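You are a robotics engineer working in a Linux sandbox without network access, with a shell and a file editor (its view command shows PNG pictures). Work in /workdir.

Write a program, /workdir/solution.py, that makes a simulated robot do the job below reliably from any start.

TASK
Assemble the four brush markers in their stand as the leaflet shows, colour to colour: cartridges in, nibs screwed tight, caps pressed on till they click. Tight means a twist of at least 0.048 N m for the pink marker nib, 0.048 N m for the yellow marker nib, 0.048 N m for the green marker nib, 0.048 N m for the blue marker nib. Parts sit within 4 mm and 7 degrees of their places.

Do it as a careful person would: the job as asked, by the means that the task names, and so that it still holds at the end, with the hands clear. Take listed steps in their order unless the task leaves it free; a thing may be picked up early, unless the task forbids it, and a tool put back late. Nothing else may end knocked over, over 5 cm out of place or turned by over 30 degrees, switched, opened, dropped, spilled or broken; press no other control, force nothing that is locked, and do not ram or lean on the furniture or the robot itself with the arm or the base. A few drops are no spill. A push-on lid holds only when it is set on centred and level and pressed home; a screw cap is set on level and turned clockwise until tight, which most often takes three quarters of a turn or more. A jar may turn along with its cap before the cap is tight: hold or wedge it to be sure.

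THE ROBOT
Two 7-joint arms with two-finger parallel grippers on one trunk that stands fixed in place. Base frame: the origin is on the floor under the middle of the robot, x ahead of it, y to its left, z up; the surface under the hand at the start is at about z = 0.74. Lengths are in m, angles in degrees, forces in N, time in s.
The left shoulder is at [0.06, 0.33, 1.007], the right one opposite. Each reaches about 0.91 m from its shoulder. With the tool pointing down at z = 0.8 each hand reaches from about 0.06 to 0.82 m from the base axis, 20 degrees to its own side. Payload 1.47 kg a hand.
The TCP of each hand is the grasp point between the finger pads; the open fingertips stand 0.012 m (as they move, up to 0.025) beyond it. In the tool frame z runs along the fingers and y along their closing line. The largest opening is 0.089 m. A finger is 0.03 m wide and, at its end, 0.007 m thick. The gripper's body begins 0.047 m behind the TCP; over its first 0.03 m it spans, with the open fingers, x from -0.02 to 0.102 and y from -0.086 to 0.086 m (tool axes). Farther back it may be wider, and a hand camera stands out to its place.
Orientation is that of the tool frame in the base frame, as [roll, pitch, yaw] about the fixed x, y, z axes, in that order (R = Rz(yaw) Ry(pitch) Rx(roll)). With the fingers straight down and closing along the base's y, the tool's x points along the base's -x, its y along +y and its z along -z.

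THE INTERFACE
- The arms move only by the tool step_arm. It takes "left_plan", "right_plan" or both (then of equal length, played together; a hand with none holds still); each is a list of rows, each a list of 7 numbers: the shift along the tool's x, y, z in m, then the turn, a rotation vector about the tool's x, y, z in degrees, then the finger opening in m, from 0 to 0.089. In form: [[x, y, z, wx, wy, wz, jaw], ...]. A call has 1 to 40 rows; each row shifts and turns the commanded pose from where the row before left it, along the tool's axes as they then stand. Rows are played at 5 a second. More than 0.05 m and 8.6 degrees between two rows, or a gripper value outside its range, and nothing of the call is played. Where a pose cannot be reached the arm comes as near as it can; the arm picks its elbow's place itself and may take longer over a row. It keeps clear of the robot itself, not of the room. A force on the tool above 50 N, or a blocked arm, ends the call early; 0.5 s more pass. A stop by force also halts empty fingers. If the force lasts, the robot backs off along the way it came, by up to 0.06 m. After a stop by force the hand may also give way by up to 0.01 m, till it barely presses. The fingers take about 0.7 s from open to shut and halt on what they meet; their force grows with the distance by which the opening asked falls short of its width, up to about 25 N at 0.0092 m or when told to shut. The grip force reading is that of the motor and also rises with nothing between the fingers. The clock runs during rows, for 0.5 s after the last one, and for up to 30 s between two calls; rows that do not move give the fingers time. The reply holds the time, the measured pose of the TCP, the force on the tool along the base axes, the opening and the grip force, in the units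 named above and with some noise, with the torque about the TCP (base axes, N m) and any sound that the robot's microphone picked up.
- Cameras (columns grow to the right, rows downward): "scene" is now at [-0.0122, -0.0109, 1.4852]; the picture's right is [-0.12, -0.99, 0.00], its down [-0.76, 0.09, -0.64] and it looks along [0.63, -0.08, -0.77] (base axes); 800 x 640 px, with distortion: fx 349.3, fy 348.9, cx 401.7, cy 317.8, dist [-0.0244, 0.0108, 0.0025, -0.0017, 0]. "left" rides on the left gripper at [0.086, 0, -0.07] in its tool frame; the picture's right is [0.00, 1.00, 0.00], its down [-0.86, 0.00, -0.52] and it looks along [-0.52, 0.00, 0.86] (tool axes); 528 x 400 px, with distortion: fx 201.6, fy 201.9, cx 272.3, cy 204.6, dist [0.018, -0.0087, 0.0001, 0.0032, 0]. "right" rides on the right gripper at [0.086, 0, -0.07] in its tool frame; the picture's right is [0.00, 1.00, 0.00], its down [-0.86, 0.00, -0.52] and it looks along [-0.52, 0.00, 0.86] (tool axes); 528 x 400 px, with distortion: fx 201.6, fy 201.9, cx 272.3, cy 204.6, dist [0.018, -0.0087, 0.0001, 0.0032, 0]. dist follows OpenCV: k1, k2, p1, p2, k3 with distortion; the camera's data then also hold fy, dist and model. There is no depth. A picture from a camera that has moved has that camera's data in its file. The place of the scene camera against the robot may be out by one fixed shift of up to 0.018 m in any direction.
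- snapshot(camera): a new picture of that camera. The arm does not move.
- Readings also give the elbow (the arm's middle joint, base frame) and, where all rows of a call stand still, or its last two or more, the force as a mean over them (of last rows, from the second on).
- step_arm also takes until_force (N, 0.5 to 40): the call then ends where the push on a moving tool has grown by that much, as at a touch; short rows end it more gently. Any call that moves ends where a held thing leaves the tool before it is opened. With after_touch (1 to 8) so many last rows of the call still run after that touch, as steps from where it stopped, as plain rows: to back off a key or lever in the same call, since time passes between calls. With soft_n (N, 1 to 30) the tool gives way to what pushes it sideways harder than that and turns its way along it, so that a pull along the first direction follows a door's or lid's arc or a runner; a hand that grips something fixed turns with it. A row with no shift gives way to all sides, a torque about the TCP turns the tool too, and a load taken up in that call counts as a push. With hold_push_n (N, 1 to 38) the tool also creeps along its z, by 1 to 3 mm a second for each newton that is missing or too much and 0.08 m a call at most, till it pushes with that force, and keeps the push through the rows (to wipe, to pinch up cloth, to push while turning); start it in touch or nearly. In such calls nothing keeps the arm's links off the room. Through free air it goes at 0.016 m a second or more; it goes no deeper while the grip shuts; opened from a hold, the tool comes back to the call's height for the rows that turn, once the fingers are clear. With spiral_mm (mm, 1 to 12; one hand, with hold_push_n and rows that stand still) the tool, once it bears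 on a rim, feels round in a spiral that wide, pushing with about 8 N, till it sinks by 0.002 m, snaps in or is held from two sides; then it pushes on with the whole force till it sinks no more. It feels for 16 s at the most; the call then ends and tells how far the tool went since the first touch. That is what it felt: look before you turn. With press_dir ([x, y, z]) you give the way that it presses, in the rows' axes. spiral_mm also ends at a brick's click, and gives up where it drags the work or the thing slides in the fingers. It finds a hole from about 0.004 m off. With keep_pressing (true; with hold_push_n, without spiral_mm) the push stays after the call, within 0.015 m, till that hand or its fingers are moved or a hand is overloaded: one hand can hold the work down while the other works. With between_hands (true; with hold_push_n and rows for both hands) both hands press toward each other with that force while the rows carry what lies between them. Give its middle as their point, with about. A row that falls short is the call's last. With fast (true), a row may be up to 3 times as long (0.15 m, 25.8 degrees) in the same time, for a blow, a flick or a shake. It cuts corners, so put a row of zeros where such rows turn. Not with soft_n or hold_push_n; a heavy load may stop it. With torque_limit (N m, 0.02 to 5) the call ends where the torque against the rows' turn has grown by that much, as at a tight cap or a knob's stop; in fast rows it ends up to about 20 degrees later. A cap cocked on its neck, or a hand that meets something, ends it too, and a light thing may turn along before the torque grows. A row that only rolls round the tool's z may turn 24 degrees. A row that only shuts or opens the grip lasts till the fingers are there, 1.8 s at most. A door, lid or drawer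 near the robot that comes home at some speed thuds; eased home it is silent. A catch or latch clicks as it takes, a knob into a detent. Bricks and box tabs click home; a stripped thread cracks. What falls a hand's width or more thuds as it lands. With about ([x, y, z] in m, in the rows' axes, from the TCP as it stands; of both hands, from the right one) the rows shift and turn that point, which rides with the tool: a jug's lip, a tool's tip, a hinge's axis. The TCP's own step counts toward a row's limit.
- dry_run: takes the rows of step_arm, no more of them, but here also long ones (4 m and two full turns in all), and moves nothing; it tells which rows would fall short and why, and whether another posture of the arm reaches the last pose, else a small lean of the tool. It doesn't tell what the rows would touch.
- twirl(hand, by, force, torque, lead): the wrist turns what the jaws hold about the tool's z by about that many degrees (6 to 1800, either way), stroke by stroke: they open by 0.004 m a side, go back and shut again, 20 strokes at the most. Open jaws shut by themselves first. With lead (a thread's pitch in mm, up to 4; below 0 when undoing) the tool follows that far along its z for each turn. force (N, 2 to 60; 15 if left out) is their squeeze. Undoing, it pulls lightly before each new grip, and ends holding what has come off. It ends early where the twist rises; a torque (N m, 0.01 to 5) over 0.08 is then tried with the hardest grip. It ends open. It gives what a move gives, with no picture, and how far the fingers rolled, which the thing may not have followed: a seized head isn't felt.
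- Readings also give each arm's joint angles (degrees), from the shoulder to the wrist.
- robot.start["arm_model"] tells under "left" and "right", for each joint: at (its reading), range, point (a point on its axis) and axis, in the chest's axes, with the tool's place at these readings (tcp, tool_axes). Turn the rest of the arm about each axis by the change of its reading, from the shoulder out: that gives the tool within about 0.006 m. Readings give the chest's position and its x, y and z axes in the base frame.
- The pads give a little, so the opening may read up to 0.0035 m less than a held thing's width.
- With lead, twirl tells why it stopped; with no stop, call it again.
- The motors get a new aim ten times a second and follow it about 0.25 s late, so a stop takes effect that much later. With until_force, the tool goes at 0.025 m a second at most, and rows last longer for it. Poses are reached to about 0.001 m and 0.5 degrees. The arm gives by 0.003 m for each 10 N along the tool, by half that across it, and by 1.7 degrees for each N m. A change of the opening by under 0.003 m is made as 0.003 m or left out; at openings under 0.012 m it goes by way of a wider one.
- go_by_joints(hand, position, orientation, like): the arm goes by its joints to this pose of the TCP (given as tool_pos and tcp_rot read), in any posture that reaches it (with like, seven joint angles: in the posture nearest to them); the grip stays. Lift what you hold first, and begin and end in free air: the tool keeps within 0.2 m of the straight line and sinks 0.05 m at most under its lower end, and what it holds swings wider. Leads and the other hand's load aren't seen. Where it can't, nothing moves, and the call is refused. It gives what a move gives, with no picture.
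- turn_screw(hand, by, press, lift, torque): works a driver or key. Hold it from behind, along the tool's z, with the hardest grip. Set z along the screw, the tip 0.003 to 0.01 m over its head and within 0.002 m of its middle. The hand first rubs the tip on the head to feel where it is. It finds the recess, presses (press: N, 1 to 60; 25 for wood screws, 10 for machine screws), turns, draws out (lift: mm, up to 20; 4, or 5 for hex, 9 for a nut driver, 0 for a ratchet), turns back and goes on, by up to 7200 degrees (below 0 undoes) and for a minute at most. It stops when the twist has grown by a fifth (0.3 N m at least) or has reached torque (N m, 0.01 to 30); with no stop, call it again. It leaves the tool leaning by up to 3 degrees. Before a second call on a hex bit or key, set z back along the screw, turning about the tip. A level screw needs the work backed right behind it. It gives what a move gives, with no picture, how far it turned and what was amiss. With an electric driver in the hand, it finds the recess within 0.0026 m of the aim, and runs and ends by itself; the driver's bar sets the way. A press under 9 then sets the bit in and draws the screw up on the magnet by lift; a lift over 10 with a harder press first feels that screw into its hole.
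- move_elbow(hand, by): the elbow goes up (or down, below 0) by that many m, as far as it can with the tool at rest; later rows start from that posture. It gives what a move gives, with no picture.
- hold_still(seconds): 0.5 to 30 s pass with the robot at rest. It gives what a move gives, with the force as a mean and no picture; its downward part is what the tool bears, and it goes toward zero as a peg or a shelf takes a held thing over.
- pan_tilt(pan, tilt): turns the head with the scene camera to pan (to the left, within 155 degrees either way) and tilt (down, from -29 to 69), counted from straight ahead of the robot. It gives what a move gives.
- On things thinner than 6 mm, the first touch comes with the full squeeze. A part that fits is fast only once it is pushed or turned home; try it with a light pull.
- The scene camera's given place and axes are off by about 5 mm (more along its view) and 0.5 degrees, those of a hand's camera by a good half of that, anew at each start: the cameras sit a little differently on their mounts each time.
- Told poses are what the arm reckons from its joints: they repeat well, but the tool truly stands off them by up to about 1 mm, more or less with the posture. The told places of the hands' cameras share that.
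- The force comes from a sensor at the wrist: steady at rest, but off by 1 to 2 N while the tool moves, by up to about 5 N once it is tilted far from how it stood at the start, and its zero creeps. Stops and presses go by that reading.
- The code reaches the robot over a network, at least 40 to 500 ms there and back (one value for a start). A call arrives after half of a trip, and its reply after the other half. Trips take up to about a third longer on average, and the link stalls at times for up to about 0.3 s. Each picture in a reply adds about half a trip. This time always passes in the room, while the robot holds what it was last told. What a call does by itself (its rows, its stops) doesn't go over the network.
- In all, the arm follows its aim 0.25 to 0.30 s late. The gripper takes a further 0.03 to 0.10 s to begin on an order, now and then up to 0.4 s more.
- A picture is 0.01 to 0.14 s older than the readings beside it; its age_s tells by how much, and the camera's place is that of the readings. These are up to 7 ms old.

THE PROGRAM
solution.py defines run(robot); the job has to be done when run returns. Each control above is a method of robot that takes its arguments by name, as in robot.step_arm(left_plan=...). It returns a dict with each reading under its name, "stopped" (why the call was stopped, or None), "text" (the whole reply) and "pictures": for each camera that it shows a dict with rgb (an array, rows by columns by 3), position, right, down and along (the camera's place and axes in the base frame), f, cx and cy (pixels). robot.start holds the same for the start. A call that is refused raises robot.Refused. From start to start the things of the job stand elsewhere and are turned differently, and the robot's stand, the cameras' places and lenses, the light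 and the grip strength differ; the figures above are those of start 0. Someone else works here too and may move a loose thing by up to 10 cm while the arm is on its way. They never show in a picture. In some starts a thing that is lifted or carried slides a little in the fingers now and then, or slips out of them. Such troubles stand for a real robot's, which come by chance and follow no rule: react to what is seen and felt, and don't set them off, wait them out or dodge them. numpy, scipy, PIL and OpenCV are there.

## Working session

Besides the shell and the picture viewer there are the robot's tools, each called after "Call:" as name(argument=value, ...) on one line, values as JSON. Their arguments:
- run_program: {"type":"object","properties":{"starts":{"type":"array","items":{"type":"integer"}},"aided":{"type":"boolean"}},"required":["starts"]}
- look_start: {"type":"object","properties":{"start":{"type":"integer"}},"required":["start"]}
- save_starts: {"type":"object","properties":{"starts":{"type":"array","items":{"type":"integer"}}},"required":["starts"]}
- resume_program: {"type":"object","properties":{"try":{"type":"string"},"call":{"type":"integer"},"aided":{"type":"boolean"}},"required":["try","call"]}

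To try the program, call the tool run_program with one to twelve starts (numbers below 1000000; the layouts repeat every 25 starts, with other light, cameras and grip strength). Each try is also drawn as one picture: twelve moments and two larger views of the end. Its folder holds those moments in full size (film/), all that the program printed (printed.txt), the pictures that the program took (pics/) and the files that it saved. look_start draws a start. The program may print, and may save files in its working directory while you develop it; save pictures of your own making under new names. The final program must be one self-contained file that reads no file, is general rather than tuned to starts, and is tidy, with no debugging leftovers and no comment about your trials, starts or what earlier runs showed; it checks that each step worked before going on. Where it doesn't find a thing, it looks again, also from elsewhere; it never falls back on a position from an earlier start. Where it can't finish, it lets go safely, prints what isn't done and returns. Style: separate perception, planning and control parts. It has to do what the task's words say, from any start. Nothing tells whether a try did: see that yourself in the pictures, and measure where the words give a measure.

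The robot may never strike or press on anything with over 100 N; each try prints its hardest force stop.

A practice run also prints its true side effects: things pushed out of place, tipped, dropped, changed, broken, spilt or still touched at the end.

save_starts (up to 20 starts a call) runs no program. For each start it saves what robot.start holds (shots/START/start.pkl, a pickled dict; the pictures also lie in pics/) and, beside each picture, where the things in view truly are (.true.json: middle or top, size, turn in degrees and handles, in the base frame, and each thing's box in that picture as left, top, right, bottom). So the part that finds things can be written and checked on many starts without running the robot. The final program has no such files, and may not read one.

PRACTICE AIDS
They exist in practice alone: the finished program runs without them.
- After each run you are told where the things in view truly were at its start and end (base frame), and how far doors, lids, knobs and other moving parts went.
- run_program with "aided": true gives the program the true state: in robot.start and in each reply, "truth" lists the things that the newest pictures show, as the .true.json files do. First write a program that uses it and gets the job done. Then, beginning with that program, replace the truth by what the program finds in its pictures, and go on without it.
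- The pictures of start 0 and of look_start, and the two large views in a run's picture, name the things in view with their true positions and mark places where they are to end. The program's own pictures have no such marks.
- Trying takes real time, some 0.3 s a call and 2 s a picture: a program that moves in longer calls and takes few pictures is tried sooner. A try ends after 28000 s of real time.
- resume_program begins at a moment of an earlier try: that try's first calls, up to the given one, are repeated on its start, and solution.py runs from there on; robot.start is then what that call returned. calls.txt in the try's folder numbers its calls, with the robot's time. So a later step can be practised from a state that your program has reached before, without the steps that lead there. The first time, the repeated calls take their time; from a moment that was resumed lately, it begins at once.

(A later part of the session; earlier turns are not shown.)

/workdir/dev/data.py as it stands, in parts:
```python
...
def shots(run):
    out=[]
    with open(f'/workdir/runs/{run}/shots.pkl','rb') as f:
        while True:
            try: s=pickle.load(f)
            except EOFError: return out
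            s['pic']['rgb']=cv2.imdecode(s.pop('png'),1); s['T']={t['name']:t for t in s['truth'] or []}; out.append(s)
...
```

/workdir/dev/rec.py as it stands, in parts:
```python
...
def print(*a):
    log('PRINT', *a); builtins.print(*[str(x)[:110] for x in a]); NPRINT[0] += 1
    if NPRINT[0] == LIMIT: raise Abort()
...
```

```bash
cd /workdir && awk '/> tighten/{n++} n==1' runs/017_start16/log.txt | cut -c1-150 | awk 'NR<=40 || (NR>75 && NR<112)' ; ls runs
```

```text
> tighten  pink
  #574  910.7 go r n0 [ 323.2 -312.8 1132.4] q [ 15 -71 -16 149   1  68  22] F [-0.5, 0.4, -0.1] T [-0.04, -0.08, -0.06] w 0.0889 dq 1  
  #575  912.4 go r n0 [ 330.3 -520.  1030.1] q [-15 -40 -17 142 -10  67  -6] F [0.2, -0.4, 0.2] T [0.04, 0.02, 0.01] w 0.0889 dq 0  
= steadying <reach cost 1.8 tilt 85 xaz -0 jaw 34 q [  35   42   20  123 -130   85  159] th 85 contact 28 foot [-45.   0.  21.]> 0.1s
  #576  913.8 st l n1 [ 329.7  519.7 1029.9] q [ 25 -57 -42 139 -38  80  20] F [0.7, 0.0, -0.1] T [0.03, 0.08, 0.02] w 0.0335   
  #577  917.6 go l n0 [537.  -19.2 923.5] q [  30   22   25  129 -124   74  149] F [1.0, -0.6, 0.7] T [0.03, 0.11, 0.11] w 0.0335 dq 0  
  #578  918.7 st l n1f [538.1 -18.8 922.4] q [  30   22   24  129 -124   74  150] F [1.1, -0.6, 0.5] T [0.02, 0.08, 0.11] w 0.0335   
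  #579  920.1 st l n2 [538.  -18.9 922.4] q [  30   22   24  129 -124   74  150] F [1.1, -0.7, 1.0] T [0.03, 0.15, 0.13] w 0.0335   
   shot 113 left tighten
= measure_again <pink marker [554.  -17.6 822.3] tilt 0.0 az 114 > 0.0s
  #581  921.9 st l n2f [536.3 -17.5 917.2] q [  30   22   24  130 -124   74  151] F [0.8, -0.7, 0.6] T [0.03, 0.08, 0.13] w 0.0335   
  #582  927.5 st l n23f [538.1 -16.8 805.6] q [  33   41   21  124 -130   84  158] F [1.1, -1.1, 0.4] T [0.03, 0.07, 0.19] w 0.0335   
  #583  928.8 st l n2f [536.4 -17.8 798.8] q [  34   42   21  124 -131   86  159] F [1.0, -0.9, 0.8] T [0.03, 0.12, 0.15] w 0.0335   
  #584  930.2 st l n2 [536.4 -17.7 798.8] q [  34   42   21  124 -131   86  159] F [1.1, -0.6, 0.5] T [0.03, 0.08, 0.1] w 0.0335   
  #585  931.7 st l n1 [536.4 -17.6 798.8] q [  34   42   21  124 -131   86  159] F [1.2, -0.6, 0.4] T [0.03, 0.07, 0.1] w 0.0191   
  #586  933.0 st l n2 [536.4 -17.6 798.8] q [  34   42   21  124 -131   86  159] F [1.0, -0.8, 0.7] T [0.02, 0.11, 0.14] w 0.0191   
= screwing <reach cost 2.1 tilt 0 xaz 90 jaw 28 q [ 19  29  16  97  -9  56 -52] th 0 contact 20 foot [ 0.  0. 29.] stroke 48> 0.1s
> screw  right <pink nib [554.5 -18.8 863. ] tilt 0.0 az 0 err [ 0.5 -0.8  1. ]>
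  #587  934.9 st r n1 [ 329.9 -520.3 1030. ] q [-15 -40 -17 142 -10  67  -6] F [0.2, -0.4, 0.0] T [0.06, 0.03, 0.01] w 0.0288   
  #588  937.4 go r n0 [553.8 -17.9 937.4] q [ 19  24  17  91  -8  66 -53] F [0.2, -0.8, 0.4] T [0.12, 0.03, 0.0] w 0.0288 dq 0  
  #589  938.9 st r n3 [554.7 -20.  938.3] q [24 24 10 91 -4 66 -7] F [0.3, -1.0, 0.3] T [0.13, 0.03, 0.01] w 0.0288   
  #590  940.2 st r n2 [554.8 -20.  938.5] q [24 24 10 91 -4 66 -8] F [0.5, -0.6, 0.3] T [0.09, 0.07, 0.01] w 0.0288   
   shot 114 right screw
  #592  942.7 st r n5 [554.6 -17.9 937.7] q [ 12  25  24  91 -12  66 -99] F [0.3, -0.7, -0.1] T [0.1, 0.05, 0.01] w 0.0288   
  #593  944.0 st r n2 [554.8 -18.2 937.7] q [ 13  25  24  91 -12  66 -98] F [0.6, -0.6, 0.1] T [0.09, 0.09, 0.0] w 0.0288   
   shot 115 right screw
  #595  947.7 st r n10f [555.2 -18.8 892.3] q [ 12  28  24  94 -12  60 -98] F [0.3, -0.4, 0.6] T [0.04, 0.02, 0.01] w 0.0288   
  #596  949.6 st r n5f [554.3 -17.9 870.5] q [ 13  29  24  97 -13  57 -98] F [0.6, -0.4, 0.6] T [0.06, 0.07, 0.01] w 0.0288   
  #597  951.0 st r n2f [554.1 -17.8 862.8] q [ 13  30  23  97 -14  56 -97] F [0.4, -0.4, 0.3] T [0.05, 0.05, 0.01] w 0.0288   
  #598  952.3 st r n2 [554.1 -17.9 863. ] q [ 13  30  23  97 -14  56 -97] F [0.3, -0.5, 0.6] T [0.07, 0.05, 0.0] w 0.0288   
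  #599  953.6 st r n1 [554.2 -17.8 863. ] q [ 13  30  23  97 -14  56 -97] F [0.4, -0.9, 0.5] T [0.12, 0.04, 0.0] w 0.0194   
  #600  958.0 st r n12t [554.8 -18.2 862.8] q [26 28  7 97 -4 55 -7] F [1.9, 1.8, 0.5] T [0.24, -0.05, 0.0] w 0.0194   
  #601  959.3 st r n2 [554.8 -18.2 862.8] q [26 28  7 97 -4 55 -7] F [1.7, 1.5, 0.3] T [0.27, -0.03, 0.0] w 0.0194   
  #602  960.6 st r n1 [554.8 -18.5 862.7] q [26 28  7 97 -4 55 -7] F [0.5, -0.5, 0.3] T [0.07, 0.06, 0.01] w 0.0284   
  #603  962.5 st r n5 [554.2 -19.2 861.5] q [ 12  30  24  97 -14  56 -97] F [0.3, -1.0, 0.1] T [0.14, 0.04, 0.0] w 0.0284   
  #604  963.9 st r n2 [553.9 -18.6 862. ] q [ 12  30  24  97 -14  56 -96] F [0.5, -0.9, 0.0] T [0.13, 0.06, 0.01] w 0.0284   
  #605  965.4 st r n1 [554.1 -18.3 862.1] q [ 12  30  24  97 -14  56 -96] F [1.3, 0.2, 0.5] T [0.14, 0.04, 0.01] w 0.0191   
  #606  968.9 st r n12t [554.5 -18.3 861.8] q [25 28  8 97 -4 55 -7] F [1.8, 0.4, 0.3] T [0.18, 0.03, -0.01] w 0.0191   
  #607  970.2 st r n2 [554.6 -18.2 861.7] q [25 28  8 97 -4 55 -7] F [1.1, 0.1, 0.1] T [0.17, 0.02, 0.0] w 0.0191   
  #608  971.5 st r n1 [554.6 -18.1 861.7] q [26 28  8 96 -5 56 -7] F [0.5, -0.4, 0.4] T [0.06, 0.06, 0.0] w 0.0284   
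  #644 1037.2 st r n1 [554.9 -18.  859. ] q [26 28  7 97 -4 55 -7] F [0.6, -0.6, 0.0] T [0.08, 0.08, 0.0] w 0.0284   
  #645 1039.2 st r n5 [553.5 -18.5 857.9] q [ 12  30  24  97 -15  56 -96] F [0.4, -0.7, 0.0] T [0.09, 0.03, 0.01] w 0.0284   
  #646 1040.5 st r n2 [554.4 -18.9 858.6] q [ 12  30  24  97 -15  56 -96] F [0.2, -0.6, -0.4] T [0.08, 0.01, -0.01] w 0.0284   
  #647 1041.8 st r n1 [554.5 -18.8 858.6] q [ 12  30  24  97 -15  56 -96] F [0.2, -0.4, -0.4] T [0.11, -0.05, 0.0] w 0.0191   
  #648 1047.9 st r n24t [554.3 -18.4 858.2] q [25 28  8 97 -5 55 -7] F [0.3, -0.7, -0.1] T [0.05, 0.02, 0.0] w 0.0191   
  #649 1049.2 st r n2 [554.4 -18.5 858.2] q [25 28  8 97 -5 55 -7] F [-0.1, -0.8, -0.1] T [0.07, -0.01, -0.01] w 0.0191   
  #650 1050.6 st r n1 [554.4 -18.5 858.3] q [25 28  8 97 -5 55 -7] F [0.2, -0.2, -0.1] T [0.01, 0.01, 0.01] w 0.0284   
  #651 1052.5 st r n5 [553.9 -16.5 857.6] q [ 13  30  23  97 -14  56 -97] F [-0.2, -0.4, 0.2] T [0.08, -0.04, 0.0] w 0.0284   
  #652 1053.8 st r n2 [554.1 -17.8 857.8] q [ 13  30  23  97 -14  56 -96] F [-0.2, -0.7, 0.1] T [0.1, -0.04, 0.0] w 0.0284   
  #653 1055.2 st r n1 [554.1 -17.7 857.8] q [ 13  30  23  97 -14  56 -96] F [-0.1, -0.7, 0.1] T [0.1, -0.04, 0.0] w 0.0191   
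  #654 1060.9 st r n24t [554.7 -18.1 857.5] q [26 28  7 97 -4 54 -8] F [1.3, 0.2, 0.3] T [0.03, 0.04, 0.0] w 0.0191   
  #655 1062.2 st r n2 [554.7 -18.1 857.5] q [26 28  7 97 -4 54 -8] F [1.3, 0.0, 0.3] T [0.03, 0.03, 0.0] w 0.0191   
  #656 1063.5 st r n1 [554.6 -18.1 857.5] q [26 28  7 97 -4 54 -8] F [0.3, -0.4, 0.1] T [0.05, 0.03, 0.0] w 0.0284   
  #657 1065.5 st r n5 [553.7 -19.  857.6] q [ 12  30  24  98 -14  55 -96] F [0.1, -0.4, 0.2] T [0.06, 0.0, -0.01] w 0.0284   
  #658 1066.8 st r n2 [553.7 -18.9 857.9] q [ 12  30  24  98 -14  55 -96] F [0.3, -0.6, 0.5] T [0.08, 0.02, -0.01] w 0.0284   
  #659 1068.1 st r n1 [554.1 -18.5 857.9] q [ 12  30  24  97 -14  55 -96] F [0.6, -0.1, 0.2] T [0.1, 0.01, 0.0] w 0.0194   
  #660 1073.8 st r n24t [554.9 -18.1 857.5] q [26 28  8 97 -4 54 -7] F [0.1, -0.5, 0.4] T [0.05, -0.01, 0.0] w 0.0194   
  #661 1075.2 st r n2 [554.9 -18.1 857.5] q [26 28  8 97 -4 54 -7] F [0.2, -0.5, 0.2] T [0.04, 0.01, -0.01] w 0.0194   
  #662 1076.5 st r n1 [554.9 -18.1 857.5] q [26 28  8 97 -4 54 -7] F [0.2, -0.3, 0.2] T [0.03, 0.02, 0.0] w 0.0284   
  #663 1078.4 st r n5 [553.6 -17.5 856.3] q [ 13  30  23  97 -14  56 -97] F [0.4, -0.7, 0.1] T [0.1, 0.04, 0.0] w 0.0284   
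  #664 1079.7 st r n2 [554.  -18.2 856.4] q [ 13  30  23  97 -14  56 -97] F [0.2, -0.7, 0.3] T [0.09, 0.01, 0.0] w 0.0284   
  #665 1081.0 st r n1 [554.  -18.1 856.5] q [ 13  30  23  97 -14  56 -97] F [0.6, -0.5, 0.2] T [0.13, 0.03, 0.0] w 0.0194   
  #666 1082.9 st r n24t [554.3 -17.9 856.4] q [ 15  30  21  97 -13  55 -86] F [0.3, 0.2, 0.2] T [0.06, 0.02, -0.05] w 0.0194  stopped in row 4 (right 
  #667 1084.2 st r n2 [554.3 -17.9 856.4] q [ 15  30  21  97 -13  55 -86] F [0.3, 0.2, 0.4] T [0.05, 0.02, -0.06] w 0.0194   
  #668 1085.5 st r n1 [554.3 -17.9 856.4] q [ 15  30  21  97 -13  55 -86] F [0.3, -0.3, 0.2] T [0.03, 0.03, 0.0] w 0.0284   
  #669 1086.7 st r n1 [553.9 -18.3 856.5] q [ 13  30  23  97 -14  55 -97] F [0.1, -1.1, 0.0] T [0.15, 0.0, 0.0] w 0.0284   
  #670 1088.0 st r n2 [554.3 -18.9 856.4] q [ 13  30  23  97 -14  56 -97] F [0.4, -0.6, 0.2] T [0.08, 0.05, 0.0] w 0.0284   
  #671 1089.4 st r n1 [554.5 -18.6 856.5] q [ 13  30  23  97 -14  56 -97] F [0.8, -0.3, 0.2] T [0.09, 0.05, 0.0] w 0.0191   
  #672 1090.8 st r n24t [554.7 -18.6 856.4] q [ 14  30  22  97 -13  55 -92] F [0.3, 0.1, 0.1] T [0.1, 0.03, -0.07] w 0.0191  stopped in row 3 (right h
  #673 1092.2 st r n2 [554.7 -18.6 856.4] q [ 14  30  22  97 -13  55 -92] F [0.4, 0.2, 0.1] T [0.08, 0.04, -0.08] w 0.0191   
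  #674 1093.5 st r n1 [554.7 -18.6 856.4] q [ 14  30  22  97 -13  55 -92] F [0.4, -0.5, 0.2] T [0.07, 0.05, 0.01] w 0.0284   
  #675 1094.7 st r n1 [554.6 -18.1 856.8] q [ 13  30  23  97 -14  56 -97] F [0.3, -0.7, 0.4] T [0.09, 0.03, 0.0] w 0.0284   
  #676 1096.0 st r n2 [554.6 -18.2 856.9] q [ 13  30  23  97 -14  56 -97] F [0.1, -0.7, 0.3] T [0.1, 0.0, 0.01] w 0.0284   
  #677 1097.3 st r n1 [554.6 -18.2 856.9] q [ 13  30  23  97 -14  56 -97] F [0.1, -0.6, 0.5] T [0.08, 0.0, 0.01] w 0.0194   
  #678 1098.7 st r n24t [554.6 -18.2 856.9] q [ 13  30  23  97 -14  55 -94] F [0.5, -0.4, 0.2] T [0.09, 0.07, -0.07] w 0.0194  stopped in row 3 (right
  #679 1100.0 st r n2 [554.7 -18.2 856.9] q [ 13  30  23  97 -14  55 -94] F [0.4, -0.4, 0.0] T [0.1, 0.06, -0.08] w 0.0194   
003_start0
004_start0
005_start0
006_start0
007_start0
008_start0
009_start0
010_start0
011_start0
012_start1
012_start17
012_start6
013_start10
013_start11
013_start12
013_start15
013_start20
013_start21
013_start4
013_start8
014_start0
014_start2
015_start0
015_start2
016_start3
016_start5
016_start7
016_start9
017_start13
017_start14
017_start16
017_start18
017_start19
017_start22
```

```bash
cd /workdir && ls runs/009_start0 runs/010_start0 runs/008_start0; tail -40 runs/009_start0/printed.txt | cut -c1-260; 
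```

```text
runs/008_start0:
calls.txt
film
film.png
log.txt
pics
printed.txt
solution.py

runs/009_start0:
calls.txt
film
film.png
h0.pkl
h1.pkl
h2.pkl
h3.pkl
h4.pkl
log.txt
pics
printed.txt
solution.py

runs/010_start0:
calls.txt
film
film.png
log.txt
pics
printed.txt
solution.py
```

```bash
cd /workdir && tail -22 runs/009_start0/log.txt | cut -c1-330; echo; cat runs/010_start0/log.txt | cut -c1-330 | head -30; tail -25 runs/010_start0/solution.py
```

```text
hold t 181.8 [0.5181, -0.0502, 0.7986] [-179.6, -85.0, 4.5] F [0.2, -0.5, 1.4] T [0.03, 0.15, 0.26] w 0.0192 24.6 
fine 3 [-0.7 -0.1  0.4]
 t 190.1 [0.5342, -0.0489, 0.8606] [179.9, -0.2, 29.8] F [0.1, -0.1, 0.2] T [0.01, 0.01, 0.01] w 0.0304 0.1 
   q [18.9, 22.4, 13.2, 106.4, -6.5, 51.7, 5.3] [0.207, -0.2669, 1.2582]
   truth yellow marker nib [0.534, -0.05, 0.862] -164.0 0 [0.833, 0.892]
   truth yellow marker barrel [0.534, -0.049, 0.794] -115.0 0 [0.752, 0.835]
twirl t 218.4 [0.5329, -0.0488, 0.8588] [179.7, 0.5, 29.5] F [0.1, 0.0, 0.1] T [0.01, 0.01, 0.01] w 0.0296 0.1  fingers rolled: 360.0 strokes: 4
 t 218.4 [0.518, -0.0502, 0.7986] [-179.5, -85.0, 4.4] F [0.1, -0.3, 1.3] T [0.04, 0.17, 0.28] w 0.0192 24.8  fingers rolled: 360.0 strokes: 4
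   q [19.3, 22.8, 12.9, 106.0, -6.6, 52.4, 5.8] [0.2081, -0.2661, 1.257]
   truth yellow marker nib [0.534, -0.049, 0.861] -164.0 0 [0.831, 0.89]
   truth yellow marker barrel [0.534, -0.049, 0.794] -115.0 0 [0.752, 0.835]
twirl t 246.2 [0.5333, -0.0484, 0.8571] [179.5, 0.5, 29.3] F [0.2, -0.2, 0.1] T [0.02, 0.03, 0.01] w 0.0296 0.1  fingers rolled: 360.0 strokes: 4
 t 246.2 [0.5181, -0.0502, 0.7986] [-179.5, -85.0, 4.4] F [0.2, -0.4, 1.3] T [0.04, 0.17, 0.29] w 0.0192 25.1  fingers rolled: 360.0 strokes: 4
   q [19.5, 23.0, 12.8, 106.0, -6.9, 52.2, 6.2] [0.209, -0.2649, 1.2569]
   truth yellow marker nib [0.534, -0.049, 0.859] -164.0 0 [0.83, 0.889]
   truth yellow marker barrel [0.534, -0.049, 0.794] -116.0 0 [0.752, 0.835]
twirl t 280.7 [0.533, -0.0487, 0.8552] [179.5, 0.7, 38.0] F [0.3, -0.1, 0.0] T [0.02, 0.04, 0.02] w 0.0296 0.2 the twist at the wrist rose to the torque asked for fingers rolled: 341.0 strokes: 5 stopped: the twist at the wrist rose to the torque asked for
 t 280.7 [0.5181, -0.0502, 0.7986] [-179.5, -85.0, 4.4] F [0.0, -0.4, 1.1] T [0.04, 0.14, 0.27] w 0.0192 24.5 the twist at the wrist rose to the torque asked for fingers rolled: 341.0 strokes: 5 stopped: the twist at the wrist rose to the torque asked for
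   q [18.4, 23.3, 14.0, 106.0, -7.6, 52.1, -2.0] [0.2098, -0.2671, 1.256]
   truth yellow marker nib [0.534, -0.049, 0.858] -156.0 0 [0.828, 0.887]
   truth yellow marker barrel [0.534, -0.049, 0.794] -116.0 0 [0.752, 0.835]
the twist at the wrist rose to the torque asked for

grip t 282.8 [0.5329, -0.0485, 0.8552] [179.6, 0.7, 38.0] F [0.3, -0.2, 0.2] T [0.02, 0.04, 0.01] w 0.0192 25.0 
0 38.0 [0.3, -0.2, 0.1] [0.02, 0.05, 0.01] [0.0, -0.2, 1.0] [0.02, 0.12, 0.25] -156.0 -116.0 0.828 []
2 36.2 [0.4, -0.4, 0.1] [0.03, 0.06, 0.1] [-0.1, 0.0, 1.1] [0.02, 0.12, 0.18] -158.0 -116.0 0.828 []
4 34.1 [0.2, -0.4, 0.0] [0.05, 0.02, 0.08] [-0.1, 0.0, 1.0] [0.03, 0.11, 0.19] -160.0 -116.0 0.828 []
6 32.0 [0.2, -0.3, 0.3] [0.03, 0.03, 0.09] [0.0, 0.0, 1.0] [0.02, 0.11, 0.19] -162.0 -116.0 0.828 []
9 29.3 [-0.1, -0.5, 0.2] [0.07, 0.15, 0.09] [-0.2, 0.0, 0.9] [0.02, 0.05, 0.18] -165.0 -116.0 0.828 []
12 26.6 [0.4, -0.6, 0.2] [0.07, 0.08, 0.19] [-0.3, 0.4, 1.1] [0.03, 0.09, 0.09] -166.0 -117.0 0.828 []
16 22.3 [0.2, -0.7, 0.3] [0.05, 0.07, 0.21] [-0.2, 0.4, 1.4] [0.01, 0.12, 0.08] -168.0 -119.0 0.828 []
20 18.6 [-1.5, -0.5, 0.2] [0.08, 0.15, 0.24] [0.6, 0.7, 1.6] [0.02, 0.16, 0.04] -170.0 -121.0 0.828 []
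25 13.7 [-0.3, -0.5, 0.3] [0.14, 0.11, 0.25] [0.6, 0.9, 1.5] [-0.02, 0.1, 0.03] -172.0 -123.0 0.828 []
30 8.7 [0.3, -0.7, 0.3] [0.09, 0.06, 0.24] [0.3, 1.0, 1.8] [-0.01, 0.1, 0.05] -173.0 -123.0 0.828 []
40 -1.4 [0.3, -1.2, 0.2] [0.1, 0.07, 0.22] [0.1, 1.1, 1.8] [-0.07, 0.09, 0.07] -173.0 -123.0 0.828 []
50 -11.6 [2.7, -0.6, 0.2] [0.2, -0.05, 0.22] [-0.5, 1.5, 2.1] [-0.12, 0.05, 0.1] -173.0 -124.0 0.828 []
60 -21.8 [2.6, -1.3, 0.2] [0.16, -0.02, 0.18] [-0.7, 1.7, 2.4] [-0.12, 0.09, 0.16] -175.0 -126.0 0.828 []
75 -36.6 [1.4, -2.9, 0.3] [0.18, -0.05, 0.23] [-0.9, 2.4, 2.7] [-0.23, 0.18, 0.11] -177.0 -128.0 0.828 []
90 -51.6 [0.1, -3.4, 0.9] [0.26, -0.08, 0.23] [1.6, 2.0, 2.0] [-0.35, 0.31, 0.1] 174.0 -137.0 0.828 []
110 -71.6 [-0.4, -3.6, 1.0] [0.1, -0.04, 0.24] [2.4, 1.3, 1.5] [-0.26, 0.25, 0.08] 170.0 -141.0 0.828 []
130 -91.5 [-2.0, -1.4, 0.8] [0.04, 0.0, 0.23] [3.1, 0.1, 1.0] [-0.06, 0.3, 0.07] 168.0 -142.0 0.828 []
            J=np.r_[np.cross(A,pc-P).T,0.2*A.T]
            dq=J.T@np.linalg.solve(J@J.T+1e-4*np.eye(6),e); dq*=min(1,0.4/np.abs(dq).max())
            q=np.clip(q+dq,s.lim[:,0]+0.03,s.lim[:,1]-0.03)
        return None
    def solve(s,p,R,q7=0):
        d=p-s.pt[0]; az=np.arctan2(d[1],d[0])*s.ax[0][2]
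        return s.ik(p,R,np.r_[az,np.radians([10,0,80,0,40,q7])])
def goj(b,robot,h,p,R,q7=0):
    k=Kin(robot.start if 'arm_model' in robot.start else START,h); q=k.solve(np.array(p,float),R,q7); log('goj',None if q is None else np.degrees(q))
    b.last=robot.go_by_joints(hand=h,position=[float(x) for x in p],orientation=Rot.from_matrix(R).as_euler('xyz',degrees=True).tolist(),like=np.degrees(q).tolist())
    b.cmd[h]=(np.array(p,float),R); log('   got',b.last[h+'_joint angles'],b.err(h))
START={'arm_model': {'left': {'at': [26.66, 2.38, 8.23, 109.47, -0.4, 68.23, -144.77], 'range': [[-175.0, 175.0], [-116.0, 118.0], [-175.0, 175.0], [-3.0, 181.0], [-175.0, 175.0], [-95.0, 178.0], [-175.0, 175.0]], 'point': [[0.06, 0.33, 0.0], [0.06, 0.33, 0.0], [0.0709, 0.3245, 0.2927], [0.1139, 0.2945, 0.2906], [0.3982, 0.0959, 0.2352], [0.3982, 0.0959, 0.2352], [0.4604, 0.0524, 0.1381]], 'axis': [[0.0, 0.0, -1.0], [0.4487, 0.8937, 0.0], [-0.0371, 0.0186, -0.9991], [0.5719, 0.8203, -0.0059], [-0.7602, 0.5327, 0.3718], [0.5741, 0.8188, 0.0005], [0.0004, -0.001, 1.0]], 'slides': [False, False, False, False, False, False, False], 'tcp': [0.4603, 0.0526, -0.0117], 'tool_axes': [[-1.0, -0.0035, 0.0004], [-0.0035, 1.0, 0.001], [-0.0004, 0.001, -1.0]]}, 'right': {'at': [75.92, -43.24, -44.12, 117.6, -28.65, 95.63, -142.46], 'range': [[-175.0, 175.0], [-116.0, 118.0], [-175.0, 175.0], [-3.0, 181.0], [-175.0, 175.0], [-95.0, 178.0], [-175.0, 175.0]], 'point': [[0.06, -0.33, 0.0], [0.06, -0.33, 0.0], [0.0112, -0.5247, 0.2135], [0.0533, -0.5069, 0.2393], [0.3407, -0.3324, 0.3406], [0.3407, -0.3324, 0.3406], [0.4009, -0.286, 0.2436]], 'axis': [[0.0, 0.0, 1.0], [-0.97, 0.2432, 0.0], [-0.1666, -0.6645, 0.7285], [-0.573, 0.6665, 0.4769], [0.7883, 0.6074, 0.0983], [-0.6103, 0.7921, -0.0003], [0.0003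, -0.0002, -1.0]], 'slides': [False, False, False, False, False, False, False], 'tcp': [0.4009, -0.2861, 0.0938], 'tool_axes': [[-1.0, -0.0013, -0.0003], [-0.0013, 1.0, -0.0002], [0.0003, -0.0002, -1.0]]}}, 'chest axes': [[1.0, 0.0004, 0.0], [-0.0004, 1.0, 0.0], [0.0, 0.0, 1.0]], 'chest position': [0.0, 0.0002, 1.0071]}
def run(robot):
    b=B(robot); h='right'; g='left'
    b.move(h,jaw=0,still=4); b.show(h,'grip'); R0=b.cmd[h][1]; 
    def rd(a):
        b.last=robot.hold_still(seconds=1.5); l=b.last; T=b.truth(h); 
        log(a,l['right_tcp_rot'][2],l['right_ft_force'],l['right_ft_torque'],l['left_ft_force'],l['left_ft_torque'],T['yellow marker nib']['yaw'],T['yellow marker barrel']['yaw'],T['yellow marker nib']['foot_top_z'][0],[x for x in l['text'].split('\n') if 'sound' in x or 'heard' in x])
    rd(0)
    for a in [2,4,6,9,12,16,20,25,30,40,50,60,75,90,110,130]:
        r=b.move(h,R=R0@Rz(a),ang=3); 
        x=[x for x in r['text'].split('\n') if not x.startswith(('left','right','chest','head','time'))]
        if x: log(x)
        rd(a)
    b.move(h,jaw=0.03)
```

```bash
cd /workdir && cat dev/data.py; python3 - <<'E'
import sys; sys.path.insert(0,'dev')
from rv import *
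S=shots('017_start16')
for k in (113,114,115):
    s=S[k]; print(k,s['cam'],s['state']['right_tcp_rot'],s['state']['right_joint angles'],[ (t['name'],t['centre'],t.get('yaw')) for t in s['truth'] if 'pink' in t['name']])
E
tail -30 runs/017_start16/calls.txt | cut -c1-200 | head -12; sed -n '664,668p' runs/017_start16/calls.txt | cut -c1-600
```

```text
import pickle,cv2,numpy as np,glob
from PIL import Image
def shots(run):
    out=[]
    with open(f'/workdir/runs/{run}/shots.pkl','rb') as f:
        while True:
            try: s=pickle.load(f)
            except EOFError: return out
            s['pic']['rgb']=cv2.imdecode(s.pop('png'),1); s['T']={t['name']:t for t in s['truth'] or []}; out.append(s)
def mont(ims,cols=3,scale=1,out='/workdir/dev/m.png'):
    ims=[cv2.resize(m,None,fx=scale,fy=scale,interpolation=cv2.INTER_CUBIC if scale>1 else cv2.INTER_AREA) if scale!=1 else m for m in ims]
    w=max(m.shape[1] for m in ims);h=max(m.shape[0] for m in ims)
    W=np.zeros((h*((len(ims)+cols-1)//cols),w*cols,3),np.uint8)
    for i,m in enumerate(ims): W[(i//cols)*h:(i//cols)*h+m.shape[0],(i%cols)*w:(i%cols)*w+m.shape[1]]=m if m.ndim==3 else m[...,None]
    Image.fromarray(W).save(out)
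if __name__=='__main__':
    import sys
    S=shots(sys.argv[1]); mont([S[int(i)]['pic']['rgb'] for i in sys.argv[4:]],int(sys.argv[2]),float(sys.argv[3]))
113 left [180.0, -10.2, -19.8] [-15.0, -39.7, -17.2, 142.0, -10.0, 66.6, -6.4] [('pink marker barrel', [0.554, -0.018, 0.793], -124.0), ('pink marker nib', [0.554, -0.018, 0.862], -70.0), ('pink marker cap', [0.543, -0.434, 0.759], -64.0)]
114 right [-179.8, 0.0, 42.1] [23.8, 23.6, 10.0, 90.9, -4.1, 66.0, -7.5] [('pink marker barrel', [0.554, -0.018, 0.794], -124.0), ('pink marker nib', [0.554, -0.018, 0.862], -70.0), ('pink marker cap', [0.543, -0.434, 0.759], -64.0)]
115 right [-180.0, 0.4, 137.8] [12.6, 25.2, 24.4, 90.8, -11.5, 66.3, -98.3] [('pink marker barrel', [0.554, -0.018, 0.794], -124.0), ('pink marker nib', [0.554, -0.018, 0.862], -70.0), ('pink marker cap', [0.543, -0.434, 0.759], -64.0)]
697 1125.5 s step_arm
698 1126.8 s step_arm
699 1128.1 s step_arm
700 1129.3 s step_arm
701 1130.7 s step_arm
702 1132.0 s step_arm
703 1133.1 s step_arm
704 1134.4 s step_arm
705 1135.8 s step_arm
706 1137.0 s step_arm
707 1138.3 s step_arm
708 1140.0 s step_arm
664 1082.9 s step_arm
665 1084.2 s step_arm
666 1085.5 s step_arm
667 1086.7 s step_arm
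668 1088.0 s step_arm
```

```bash
cd /workdir && cat > solution.py <<'E'
import numpy as np
def run(robot):
    def show(tag,l): print(tag,l['right_tcp_rot'],l['right_joint angles'][6],l['right_ft_force'],l['right_ft_torque'],l['left_ft_torque'],l['stopped'] and l['stopped'][:40])
    z=[0,0,0,0,0,0]
    show('close',robot.step_arm(right_plan=[z+[0.0]]))
    show('rest',robot.step_arm(right_plan=[z+[0.0]]*2))
    show('turn',robot.step_arm(right_plan=[[0,0,0,0,0,4,0.0]]*10,torque_limit=0.06))
    show('rest',robot.step_arm(right_plan=[z+[0.0]]*2))
    show('hold',robot.hold_still(seconds=1))
    show('turn',robot.step_arm(right_plan=[[0,0,0,0,0,4,0.0]]))
    show('rest',robot.step_arm(right_plan=[z+[0.0]]*2))
    show('hold',robot.hold_still(seconds=1))
    show('back',robot.step_arm(right_plan=[[0,0,0,0,0,-3,0.0]]*2))
    show('rest',robot.step_arm(right_plan=[z+[0.0]]*2))
    l=robot.hold_still(seconds=1); show('hold',l); print(l['text'][-1500:])
E
```

```text
(no output)
```

Call:
resume_program(try="009_start0", call=173)

```text
start 0: the program ran to its end; ended at 293 s after 11 calls; force stops 0; side effects: mr barrel yellow is still touched; mr nib yellow is still touched; picture: runs/018_start0/film.png
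truly, at the start (base frame, m): marker stand middle [0.522, -0.08, 0.759], turned -96.0 degrees; pink marker barrel middle [0.608, 0.285, 0.785], turned -90.0 degrees; pink ink cartridge middle [0.493, 0.225, 0.775], turned -90.0 degrees; yellow marker barrel middle [0.608, 0.165, 0.785], turned -90.0 degrees; yellow ink cartridge middle [0.493, 0.285, 0.775], turned -90.0 degrees; green marker barrel middle [0.608, 0.345, 0.785], turned -90.0 degrees; green ink cartridge middle [0.493, 0.165, 0.775], turned -90.0 degrees; blue marker barrel middle [0.608, 0.225, 0.785], turned -90.0 degrees; blue ink cartridge middle [0.493, 0.345, 0.775], turned -90.0 degrees; pink marker nib middle [0.64, -0.439, 0.759], turned 115.0 degrees; pink marker cap middle [0.54, -0.454, 0.759], turned 120.0 degrees; yellow marker nib middle [0.688, -0.333, 0.759], turned 179.0 degrees; yellow marker cap middle [0.667, -0.275, 0.759], turned -84.0 degrees; green marker nib middle [0.468, -0.378, 0.759], turned -82.0 degrees; green marker cap middle [0.565, -0.346, 0.759], turned -170.0 degrees; blue marker nib middle [0.566, -0.28, 0.759], turned -29.0 degrees
truly, at the end (base frame, m): marker stand middle [0.522, -0.08, 0.759], turned -96.0 degrees; pink marker barrel middle [0.608, 0.285, 0.785], turned -90.0 degrees; pink ink cartridge middle [0.493, 0.225, 0.775], turned -90.0 degrees; yellow marker barrel middle [0.534, -0.049, 0.794], turned -116.0 degrees; green ink cartridge middle [0.493, 0.165, 0.775], turned -90.0 degrees; blue marker barrel middle [0.608, 0.225, 0.785], turned -90.0 degrees; blue ink cartridge middle [0.493, 0.345, 0.775], turned -90.0 degrees; pink marker nib middle [0.64, -0.439, 0.759], turned 117.0 degrees; pink marker cap middle [0.54, -0.454, 0.759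], turned 121.0 degrees; yellow marker nib middle [0.534, -0.049, 0.858], turned -158.0 degrees; yellow marker cap middle [0.667, -0.275, 0.759], turned -84.0 degrees; green marker nib middle [0.468, -0.378, 0.759], turned -84.0 degrees; green marker cap middle [0.565, -0.346, 0.759], turned -169.0 degrees; blue marker nib middle [0.566, -0.28, 0.759], turned -31.0 degrees; blue marker cap middle [0.477, -0.437, 0.759], turned -3.0 degrees; brush marker leaflet middle [0.84, -0.081, 0.873], turned -88.0 degrees
close [179.4, 0.7, 36.3] -0.3 [0.2, -0.6, 0.0] [0.07, 0.02, 0.02] [0.03, 0.14, 0.27] None
rest [179.4, 0.7, 36.3] -0.3 [0.3, -0.5, -0.1] [0.05, 0.02, 0.01] [0.02, 0.13, 0.28] None
turn [179.5, 0.7, 35.0] 0.8 [0.4, 0.0, 0.0] [0.03, 0.07, -0.06] [0.03, 0.15, 0.35] stopped in row 2 (right hand): the torqu
rest [179.5, 0.7, 35.0] 0.8 [0.3, 0.0, 0.1] [0.05, 0.07, -0.07] [0.02, 0.16, 0.35] None
hold [179.5, 0.7, 35.0] 0.8 [0.4, 0.1, 0.1] [0.05, 0.06, -0.06] [0.01, 0.15, 0.33] None
turn [179.6, 0.7, 31.2] 4.3 [0.3, -0.4, 0.0] [0.05, 0.0, 0.1] [0.01, 0.15, 0.18] None
rest [179.6, 0.7, 31.2] 4.3 [0.3, -0.3, 0.1] [0.04, 0.03, 0.1] [0.02, 0.15, 0.19] None
hold [179.6, 0.7, 31.2] 4.3 [0.4, -0.3, -0.1] [0.07, 0.03, 0.09] [0.02, 0.14, 0.19] None
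back [179.6, 0.7, 36.7] -0.9 [0.4, -0.2, 0.2] [0.03, 0.05, -0.06] [0.01, 0.15, 0.33] None
rest [179.6, 0.7, 36.7] -0.9 [0.4, 0.0, 0.1] [0.03, 0.05, -0.06] [0.01, 0.15, 0.32] None
hold [179.6, 0.7, 36.7] -0.9 [0.4, 0.0, 0.1] [0.03, 0.06, -0.05] [0.02, 0.14, 0.32] None
time_s: 292.9
left_tool_pos: [0.5181, -0.0504, 0.7986]
left_tcp_rot: [179.5, -85.1, 5.6]
left_ft_force: [0.2, -1.7, 1.0]
left_mean force: [0.17, -1.69, 1.07]
left_ft_torque: [0.02, 0.14, 0.32]
left_width: 0.0192
left_gripper_force: 25.0
left_joint angles: [29.1, 50.0, 33.2, 117.6, -127.0, 95.6, 151.9]
left_elbow: [0.267, 0.1819, 1.1619]
right_tool_pos: [0.5334, -0.0483, 0.8565]
right_tcp_rot: [179.6, 0.7, 36.7]
right_ft_force: [0.4, 0.0, 0.1]
right_mean force: [0.35, -0.08, 0.11]
right_ft_torque: [0.03, 0.06, -0.05]
right_width: 0.0192
right_gripper_force: 25.1
right_joint angles: [18.7, 23.3, 13.7, 105.7, -7.3, 52.5, -0.9]
right_elbow: [0.2099, -0.2661, 1.256]
chest position: [0.0, 0.0002, 1.0071]
chest axes: [[1.0, 0.0, 0.0], [0.0, 1.0, 0.0], [0.0, 0.0, 1.0]]
head pan, tilt: [-6.9, 50.3]
```

```bash
cd /workdir
for s in 13 18 19; do echo == $s; grep -n PRINT runs/017_start$s/log.txt | cut -c1-150; done; n=$(grep -n PRINT runs/017_start13/log.txt | head -1 | cut -d: -f1); sed -n "$((n-28)),$((n+3))p" runs/017_start13/log.txt | cut -c1-200
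```

```text
== 13
526:PRINT Looking again, as the pink nib meets nothing at its place.
542:PRINT The pink marker looks 0 steps done, not 2.
558:PRINT Setback at 'nib set on', pink: the place for the pink nib is not as expected.
632:PRINT Looking again, as the place for the pink barrel is not as expected.
662:PRINT Setback at 'barrel in the stand', pink: the place for the pink barrel is not as expected.
673:PRINT Not done: pink: barrel in the stand; pink: cartridge in; pink: nib set on; pink: nib screwed tight; pink: cap pressed on; yellow: nib set on
== 18
539:PRINT Looking again, as the pink nib meets nothing at its place.
555:PRINT The pink marker looks 0 steps done, not 2.
571:PRINT Setback at 'nib set on', pink: the place for the pink nib is not as expected.
689:PRINT Looking again, as the place for the pink barrel is not as expected.
720:PRINT Setback at 'barrel in the stand', pink: the place for the pink barrel is not as expected.
732:PRINT Not done: pink: barrel in the stand; pink: cartridge in; pink: nib set on; pink: nib screwed tight; pink: cap pressed on; yellow: nib set on
== 19
553:PRINT Looking again, as the pink nib meets nothing at its place.
569:PRINT The pink marker looks 0 steps done, not 2.
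585:PRINT Setback at 'nib set on', pink: the place for the pink nib is not as expected.
661:PRINT Looking again, as the place for the pink barrel is not as expected.
690:PRINT Setback at 'barrel in the stand', pink: the place for the pink barrel is not as expected.
701:PRINT Not done: pink: barrel in the stand; pink: cartridge in; pink: nib set on; pink: nib screwed tight; pink: cap pressed on; yellow: nib set on
   shot 76 right pick
= load err(tool) [0.3 0.2 0.2] tilt 90 true 90
  #379  513.8 st r n3 [ 430.3 -245.1  797.6] q [ 55   4 -44 146  19  34  64] F [-0.2, 0.8, -0.3] T [-0.11, -0.02, -0.02] w 0.0198   
  #380  515.2 st r n3 [ 430.6 -244.9  848.5] q [ 53  -7 -44 144   5  42  76] F [-0.6, 0.8, -0.3] T [-0.11, -0.06, -0.03] w 0.0198   
  #381  516.3 st r n2 [ 430.5 -244.9  848.1] q [ 53  -7 -44 144   5  42  76] F [-0.6, 0.8, -0.2] T [-0.12, -0.07, -0.03] w 0.0198   
   shot 77 right pick
= load err(tool) [-0.4  0.2  0.5] tilt 90 true 90
> take_aim  right nib set on
  #383  518.5 go r n0 [484.1 -57.8 897. ] q [ 76  22 -32 109 -29  66 108] F [-0.6, 0.6, -0.6] T [-0.12, -0.09, 0.04] w 0.0198 dq 1  
  #384  520.3 go r n0 [537.7 129.4 887.1] q [ 84  51 -28  89 -72  66 133] F [-0.7, 0.9, -1.0] T [-0.1, -0.12, -0.05] w 0.0198 dq 0  
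  #385  521.6 st r n3 [482.5 196.9 885.8] q [ 87  58 -24  76 -66  75 127] F [-0.7, 0.9, -0.9] T [-0.1, -0.11, -0.03] w 0.0198   
  #386  522.8 st r n2 [482.  197.1 885.7] q [ 87  58 -24  76 -66  75 127] F [-0.4, 0.9, -0.9] T [-0.09, -0.11, -0.06] w 0.0198   
   shot 78 right take_aim
  #388  525.2 st r n3 [452.5 113.9 887.6] q [ 93  43 -26 102 -71  72 138] F [-0.5, 0.9, -0.8] T [-0.09, -0.09, -0.06] w 0.0198   
  #389  527.2 st r n2 [452.5 113.1 886.5] q [ 93  43 -26 102 -71  72 139] F [-0.6, 1.1, -0.9] T [-0.1, -0.11, -0.08] w 0.0198   
   shot 79 right take_aim
= load err(tool) [ 0.1 -0.4 -0.3] tilt 0 true 0
= measure_aim [554.  124.1 837.9] 0.0s
  #391  529.1 st r n3 [535.4 130.8 887. ] q [ 84  51 -28  89 -72  66 134] F [-0.2, 0.6, -1.1] T [-0.1, -0.12, -0.04] w 0.0198   
  #392  530.4 st r n3f [536.  131.2 873.4] q [ 84  53 -27  88 -72  66 134] F [-0.6, 1.1, -0.9] T [-0.09, -0.06, -0.09] w 0.0198   
  #393  531.6 st r n2 [536.2 130.9 873.7] q [ 84  52 -27  88 -72  66 134] F [-0.7, 0.9, -0.7] T [-0.08, -0.08, -0.05] w 0.0198   
   shot 80 right take_aim
= load err(tool) [-0.6 -0.4  0.6] tilt 0 true 0
  #395  533.0 st r n2f [535.3 130.9 866. ] q [ 84  54 -27  88 -72  66 135] F [-0.6, 0.8, -0.5] T [-0.08, -0.06, -0.05] w 0.0198   
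  #396  534.2 st r n2f [535.2 130.9 858.3] q [ 83  54 -27  88 -72  66 135] F [-0.7, 0.8, -0.6] T [-0.08, -0.07, -0.04] w 0.0198   
  #397  535.1 st r n1f [536.1 130.9 853.9] q [ 83  55 -27  88 -72  66 136] F [-0.6, 1.1, -0.8] T [-0.1, -0.1, -0.08] w 0.0198   
  #398  536.7 st r n2f [536.5 130.9 847.3] q [ 83  56 -27  87 -72  66 137] F [-0.5, 0.8, 0.0] T [-0.13, -0.11, -0.1] w 0.0198  stopped in row 2 (right hand): TOUCH;e row's  
  #399  537.9 st r n2f [536.4 130.8 847.3] q [ 83  56 -27  87 -72  66 137] F [0.0, 0.7, 3.5] T [-0.15, -0.2, -0.08] w 0.0198   
PRINT Looking again, as the pink nib meets nothing at its place.
  #400  539.4 st r n4 [535.4 130.5 925.9] q [ 84  46 -28  91 -73  67 130] F [-0.5, 0.9, -1.3] T [-0.09, -0.1, -0.07] w 0.0198   
> survey 
  #401  541.5 go r n0 [ 432.3 -195.4 1007.3] q [ 78 -11 -29 131 -54  86 110] F [-0.3, 0.9, -0.8] T [-0.15, -0.05, 0.0] w 0.0198 dq 3  
```

```bash
cd /workdir && for s in 14 22; do echo == $s; grep -n PRINT runs/017_start$s/log.txt | cut -c1-150; done; n=$(grep -n 'shot 62' runs/017_start14/log.txt | head -1 | cut -d: -f1); sed -n "$((n-14)),$((n+75))p" runs/017_start14/log.txt | cut -c1-190 | grep -v ' n2 \[' 
```

```text
== 14
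453:PRINT Looking again, as the place for the blue cartridge is not as expected.
568:PRINT Setback at 'nib set on', pink: there is no way to take the pink nib.
692:PRINT Looking again, as the place for the green nib is not as expected.
723:PRINT Setback at 'nib set on', green: the place for the green nib is not as expected.
768:PRINT Setback at 'nib set on', blue: there is no way to take the blue nib.
770:PRINT Not done: pink: nib set on; pink: nib screwed tight; pink: cap pressed on; yellow: nib screwed tight; yellow: cap pressed on; green: nib set
== 22
461:PRINT Looking again, as the place for the blue cartridge is not as expected.
605:PRINT Setback at 'nib set on', yellow: the yellow nib is no longer where it was.
731:PRINT Looking again, as the place for the blue nib is not as expected.
816:PRINT Looking again, as the place for the yellow nib is not as expected.
846:PRINT Setback at 'nib set on', yellow: the place for the yellow nib is not as expected.
857:PRINT Not done: pink: nib screwed tight; pink: cap pressed on; yellow: nib set on; yellow: nib screwed tight; yellow: cap pressed on; green: nib s
> take_aim  left cartridge in
  #298  415.6 go l n0 [525.5 135.7 950.3] q [ 29   4 -10 116  10  55 -68] F [0.2, -0.3, 0.2] T [0.06, 0.03, 0.01] w 0.0109 dq 2  
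  #299  416.9 go l n0 [559.7   1.9 934.3] q [ 33  22  -3  95  12  58 -66] F [-0.1, -0.1, -0.1] T [0.03, -0.01, 0.01] w 0.0109 dq 3  
   shot 60 left take_aim
  #303  422.1 st l n4 [514.9  33.1 935.1] q [ 35  12  -5 109  12  55 -67] F [0.3, -0.4, 0.1] T [0.08, 0.03, 0.0] w 0.0109   
   shot 61 left take_aim
= load err(tool) [ 1.  -0.1  0.3] tilt 0 true 0
= measure_aim [559.3  -2.2 835. ] 0.0s
  #307  426.7 st l n6f [559.    0.7 906. ] q [ 34  24  -4  97  13  54 -67] F [0.3, -0.5, -0.1] T [0.08, 0.04, 0.01] w 0.0109   
   shot 62 left take_aim
= load err(tool) [1.3 0.9 0. ] tilt 0 true 0
  #310  429.2 st l n1f [559.1   0.9 903. ] q [ 34  24  -4  97  13  54 -67] F [0.4, -0.4, -0.1] T [0.08, 0.04, 0.0] w 0.0109   
  #311  430.2 st l n1f [559.6   0.7 899.7] q [ 34  24  -4  98  13  54 -67] F [0.3, -0.4, 0.0] T [0.08, 0.03, 0.0] w 0.0109   
  #312  432.4 st l n7f [560.    0.6 867.2] q [ 34  27  -3 100  13  49 -68] F [0.4, -0.3, 0.0] T [0.05, 0.05, 0.01] w 0.0109   
  #313  433.6 st l n1 [559.7   0.5 866.9] q [ 34  27  -3 100  13  49 -68] F [0.1, -0.3, -0.3] T [0.06, 0.01, 0.0] w 0.0195   
  #314  434.9 st l n3 [559.5   1.5 935. ] q [ 33  22  -3  95  12  58 -66] F [0.0, -0.2, -0.4] T [0.02, -0.01, 0.01] w 0.0195   
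> add_part  cartridge in blue
> look_for  cartridge blue [492.7 444.7 774.8] True 0
  #315  436.5 st l n1 [559.5   1.2 935.3] q [ 33  22  -3  95  12  59 -66] F [0.1, -0.3, -0.2] T [0.05, 0.01, 0.0] w 0.0889   
  #316  440.1 go l n0 [421.1 332.6 854.6] q [ 41  31  -6 125 127 -61 -28] F [0.7, -0.5, 2.3] T [-0.21, 0.11, 0.09] w 0.0889 dq 0  
   shot 63 left look_for
  #319  443.0 st l n3 [498.1 311.3 855. ] q [ 35  41  -4 104 128 -66 -39] F [0.9, -0.5, 2.4] T [-0.24, 0.12, 0.1] w 0.0889   
   shot 64 left look_for
= note_parts [<blue cartridge [490.7 462.  774.8] tilt 0.0 az -55 err [-0.3 -0.  -0.2]>] 0.3s
= fetching <reach cost 1.7 tilt 10 xaz -30 jaw 24 q [  0   9 -19 138  22  28 -67] th 10 contact 22 foot [-8.  0. 62.]> 0.9s
> pick  left <blue cartridge [490.7 462.  774.8] tilt 0.0 az -55 err [-0.3 -0.  -0.2]>
  #322  447.3 st l n1 [497.5 311.6 855.1] q [ 35  41  -4 104 127 -66 -38] F [0.6, -0.4, 2.3] T [-0.22, 0.1, 0.08] w 0.0246   
  #323  450.8 go l n0 [488.1 462.8 907.3] q [  4  -4 -24 134   9  44 -56] F [0.6, -0.3, 0.1] T [0.05, 0.08, 0.01] w 0.0246 dq 1  
  #324  454.6 st l n15f [488.5 462.8 835.4] q [  4   5 -23 138  18  33 -64] F [0.4, -0.2, 0.1] T [0.05, 0.05, 0.01] w 0.0246   
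   shot 65 left pick
= measure_again <blue cartridge [490.  462.7 774.8] tilt 0.0 az -56 err [-1.   0.7 -0.2]> 0.0s
  #327  457.2 st l n2f [488.2 463.9 829.9] q [  4   6 -23 138  19  32 -64] F [0.3, -0.2, 0.0] T [0.05, 0.04, 0.02] w 0.0246   
  #328  458.8 st l n4f [486.8 463.9 814.7] q [  3   8 -22 138  21  29 -66] F [0.2, -0.4, 0.2] T [0.07, 0.04, 0.02] w 0.0246   
  #329  460.0 st l n2f [488.4 464.5 806.8] q [  3   9 -22 138  23  29 -68] F [0.2, -0.1, 0.2] T [0.02, 0.03, 0.01] w 0.0246   
  #331  462.5 st l n1 [488.2 464.2 807. ] q [  3   9 -22 138  23  29 -68] F [-0.4, -0.9, 0.2] T [0.01, 0.06, 0.01] w 0.0109   
   shot 66 left pick
= load err(tool) [-0.8  0.5  0.1] tilt 0 true 1
  #335  466.5 st l n3 [488.2 464.7 827.2] q [  3   6 -23 138  19  32 -65] F [0.1, 0.2, -0.3] T [-0.01, -0.01, 0.0] w 0.0109   
  #336  468.1 st l n4 [488.1 464.4 906.6] q [  3  -4 -23 134   9  44 -56] F [0.4, -0.3, -0.5] T [0.05, 0.04, 0.01] w 0.0109   
   shot 67 left pick
= load err(tool) [-0.9  0.3  0.6] tilt 0 true 0
> take_aim  left cartridge in
  #339  471.6 go l n0 [554.2 -64.8 934.7] q [ 32  28   5  87   5  58 -46] F [0.0, -0.1, 0.1] T [0.04, 0.0, 0.01] w 0.0109 dq 4  
   shot 68 left take_aim
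  #343  476.0 st l n4 [505.3 -40.2 934.9] q [ 34  17   4 103   7  53 -46] F [0.0, -0.1, -0.1] T [0.03, -0.01, 0.02] w 0.0109   
   shot 69 left take_aim
= load err(tool) [-0.6  0.8 -0. ] tilt 0 true 0
= measure_aim None 0.0s
PRINT Looking again, as the place for the blue cartridge is not as expected.
> survey 
  #346  480.1 go l n0 [ 417.9  239.1 1012.9] q [ 20 -28  -3 138  -7  61  -9] F [0.3, -0.2, -0.2] T [0.04, 0.02, 0.01] w 0.0109 dq 1  
  #347  481.6 go l n0 [ 330.1  520.  1030. ] q [ -3 -43 -26 142 -18  69   1] F [0.2, -0.2, 0.1] T [0.05, 0.02, 0.01] w 0.0109 dq 0  
  #348  482.8 pa r n0 [ 331.2 -519.7 1029.8] q [  1 -44 -29 141 -21  69   4] F [-0.4, 0.2, -0.1] T [-0.03, -0.05, 0.01] w 0.0889   
   shot 70 scene survey
> inspect 
  #350  488.6 go r n0 [405.7 103.  854.2] q [  63   17    1  131 -113   47  148] F [-0.6, -0.3, 0.1] T [0.01, -0.02, 0.03] w 0.0889 dq 3  
   shot 71 right inspect
  #353  492.2 st r n3 [425.9  26.9 853.3] q [  57   10   -2  142 -125   44  154] F [-0.5, 0.0, 0.2] T [-0.02, -0.02, -0.01] w 0.0889   
   shot 72 right inspect
= measure_stand <stand [540.12 100.25 778.  ] -74.3 [0.539, 0.1, 0.759]> 0.0s
= steps_seen 2 0.1s
= steps_seen 2 0.1s
= steps_seen 2 0.1s
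= steps_seen 1 0.1s
> take_aim  left cartridge in
  #356  497.6 go r n0 [ 329.4 -519.8 1029.9] q [ 28 -59 -43 139 -39  82  21] F [-0.4, -0.3, 0.0] T [0.06, -0.06, 0.0] w 0.0889 dq 2  
  #357  499.9 go l n0 [ 451.4  266.4 1012.7] q [ 20 -24  -6 135 -12  59  16] F [0.3, -0.2, 0.4] T [0.03, 0.05, 0.02] w 0.0109 dq 0  
  #358  501.9 go l n0 [571.8  11.6 934.9] q [ 30  20   3 100  -2  51   3] F [0.1, 0.2, 0.3] T [0.0, 0.01, 0.0] w 0.0109 dq 3  
   shot 73 left take_aim
  #362  506.6 st l n3 [522.  -11.3 934.7] q [ 33  15   5 107  -4  49   9] F [0.2, 0.4, -0.2] T [-0.03, 0.01, 0.0] w 0.0109   
```

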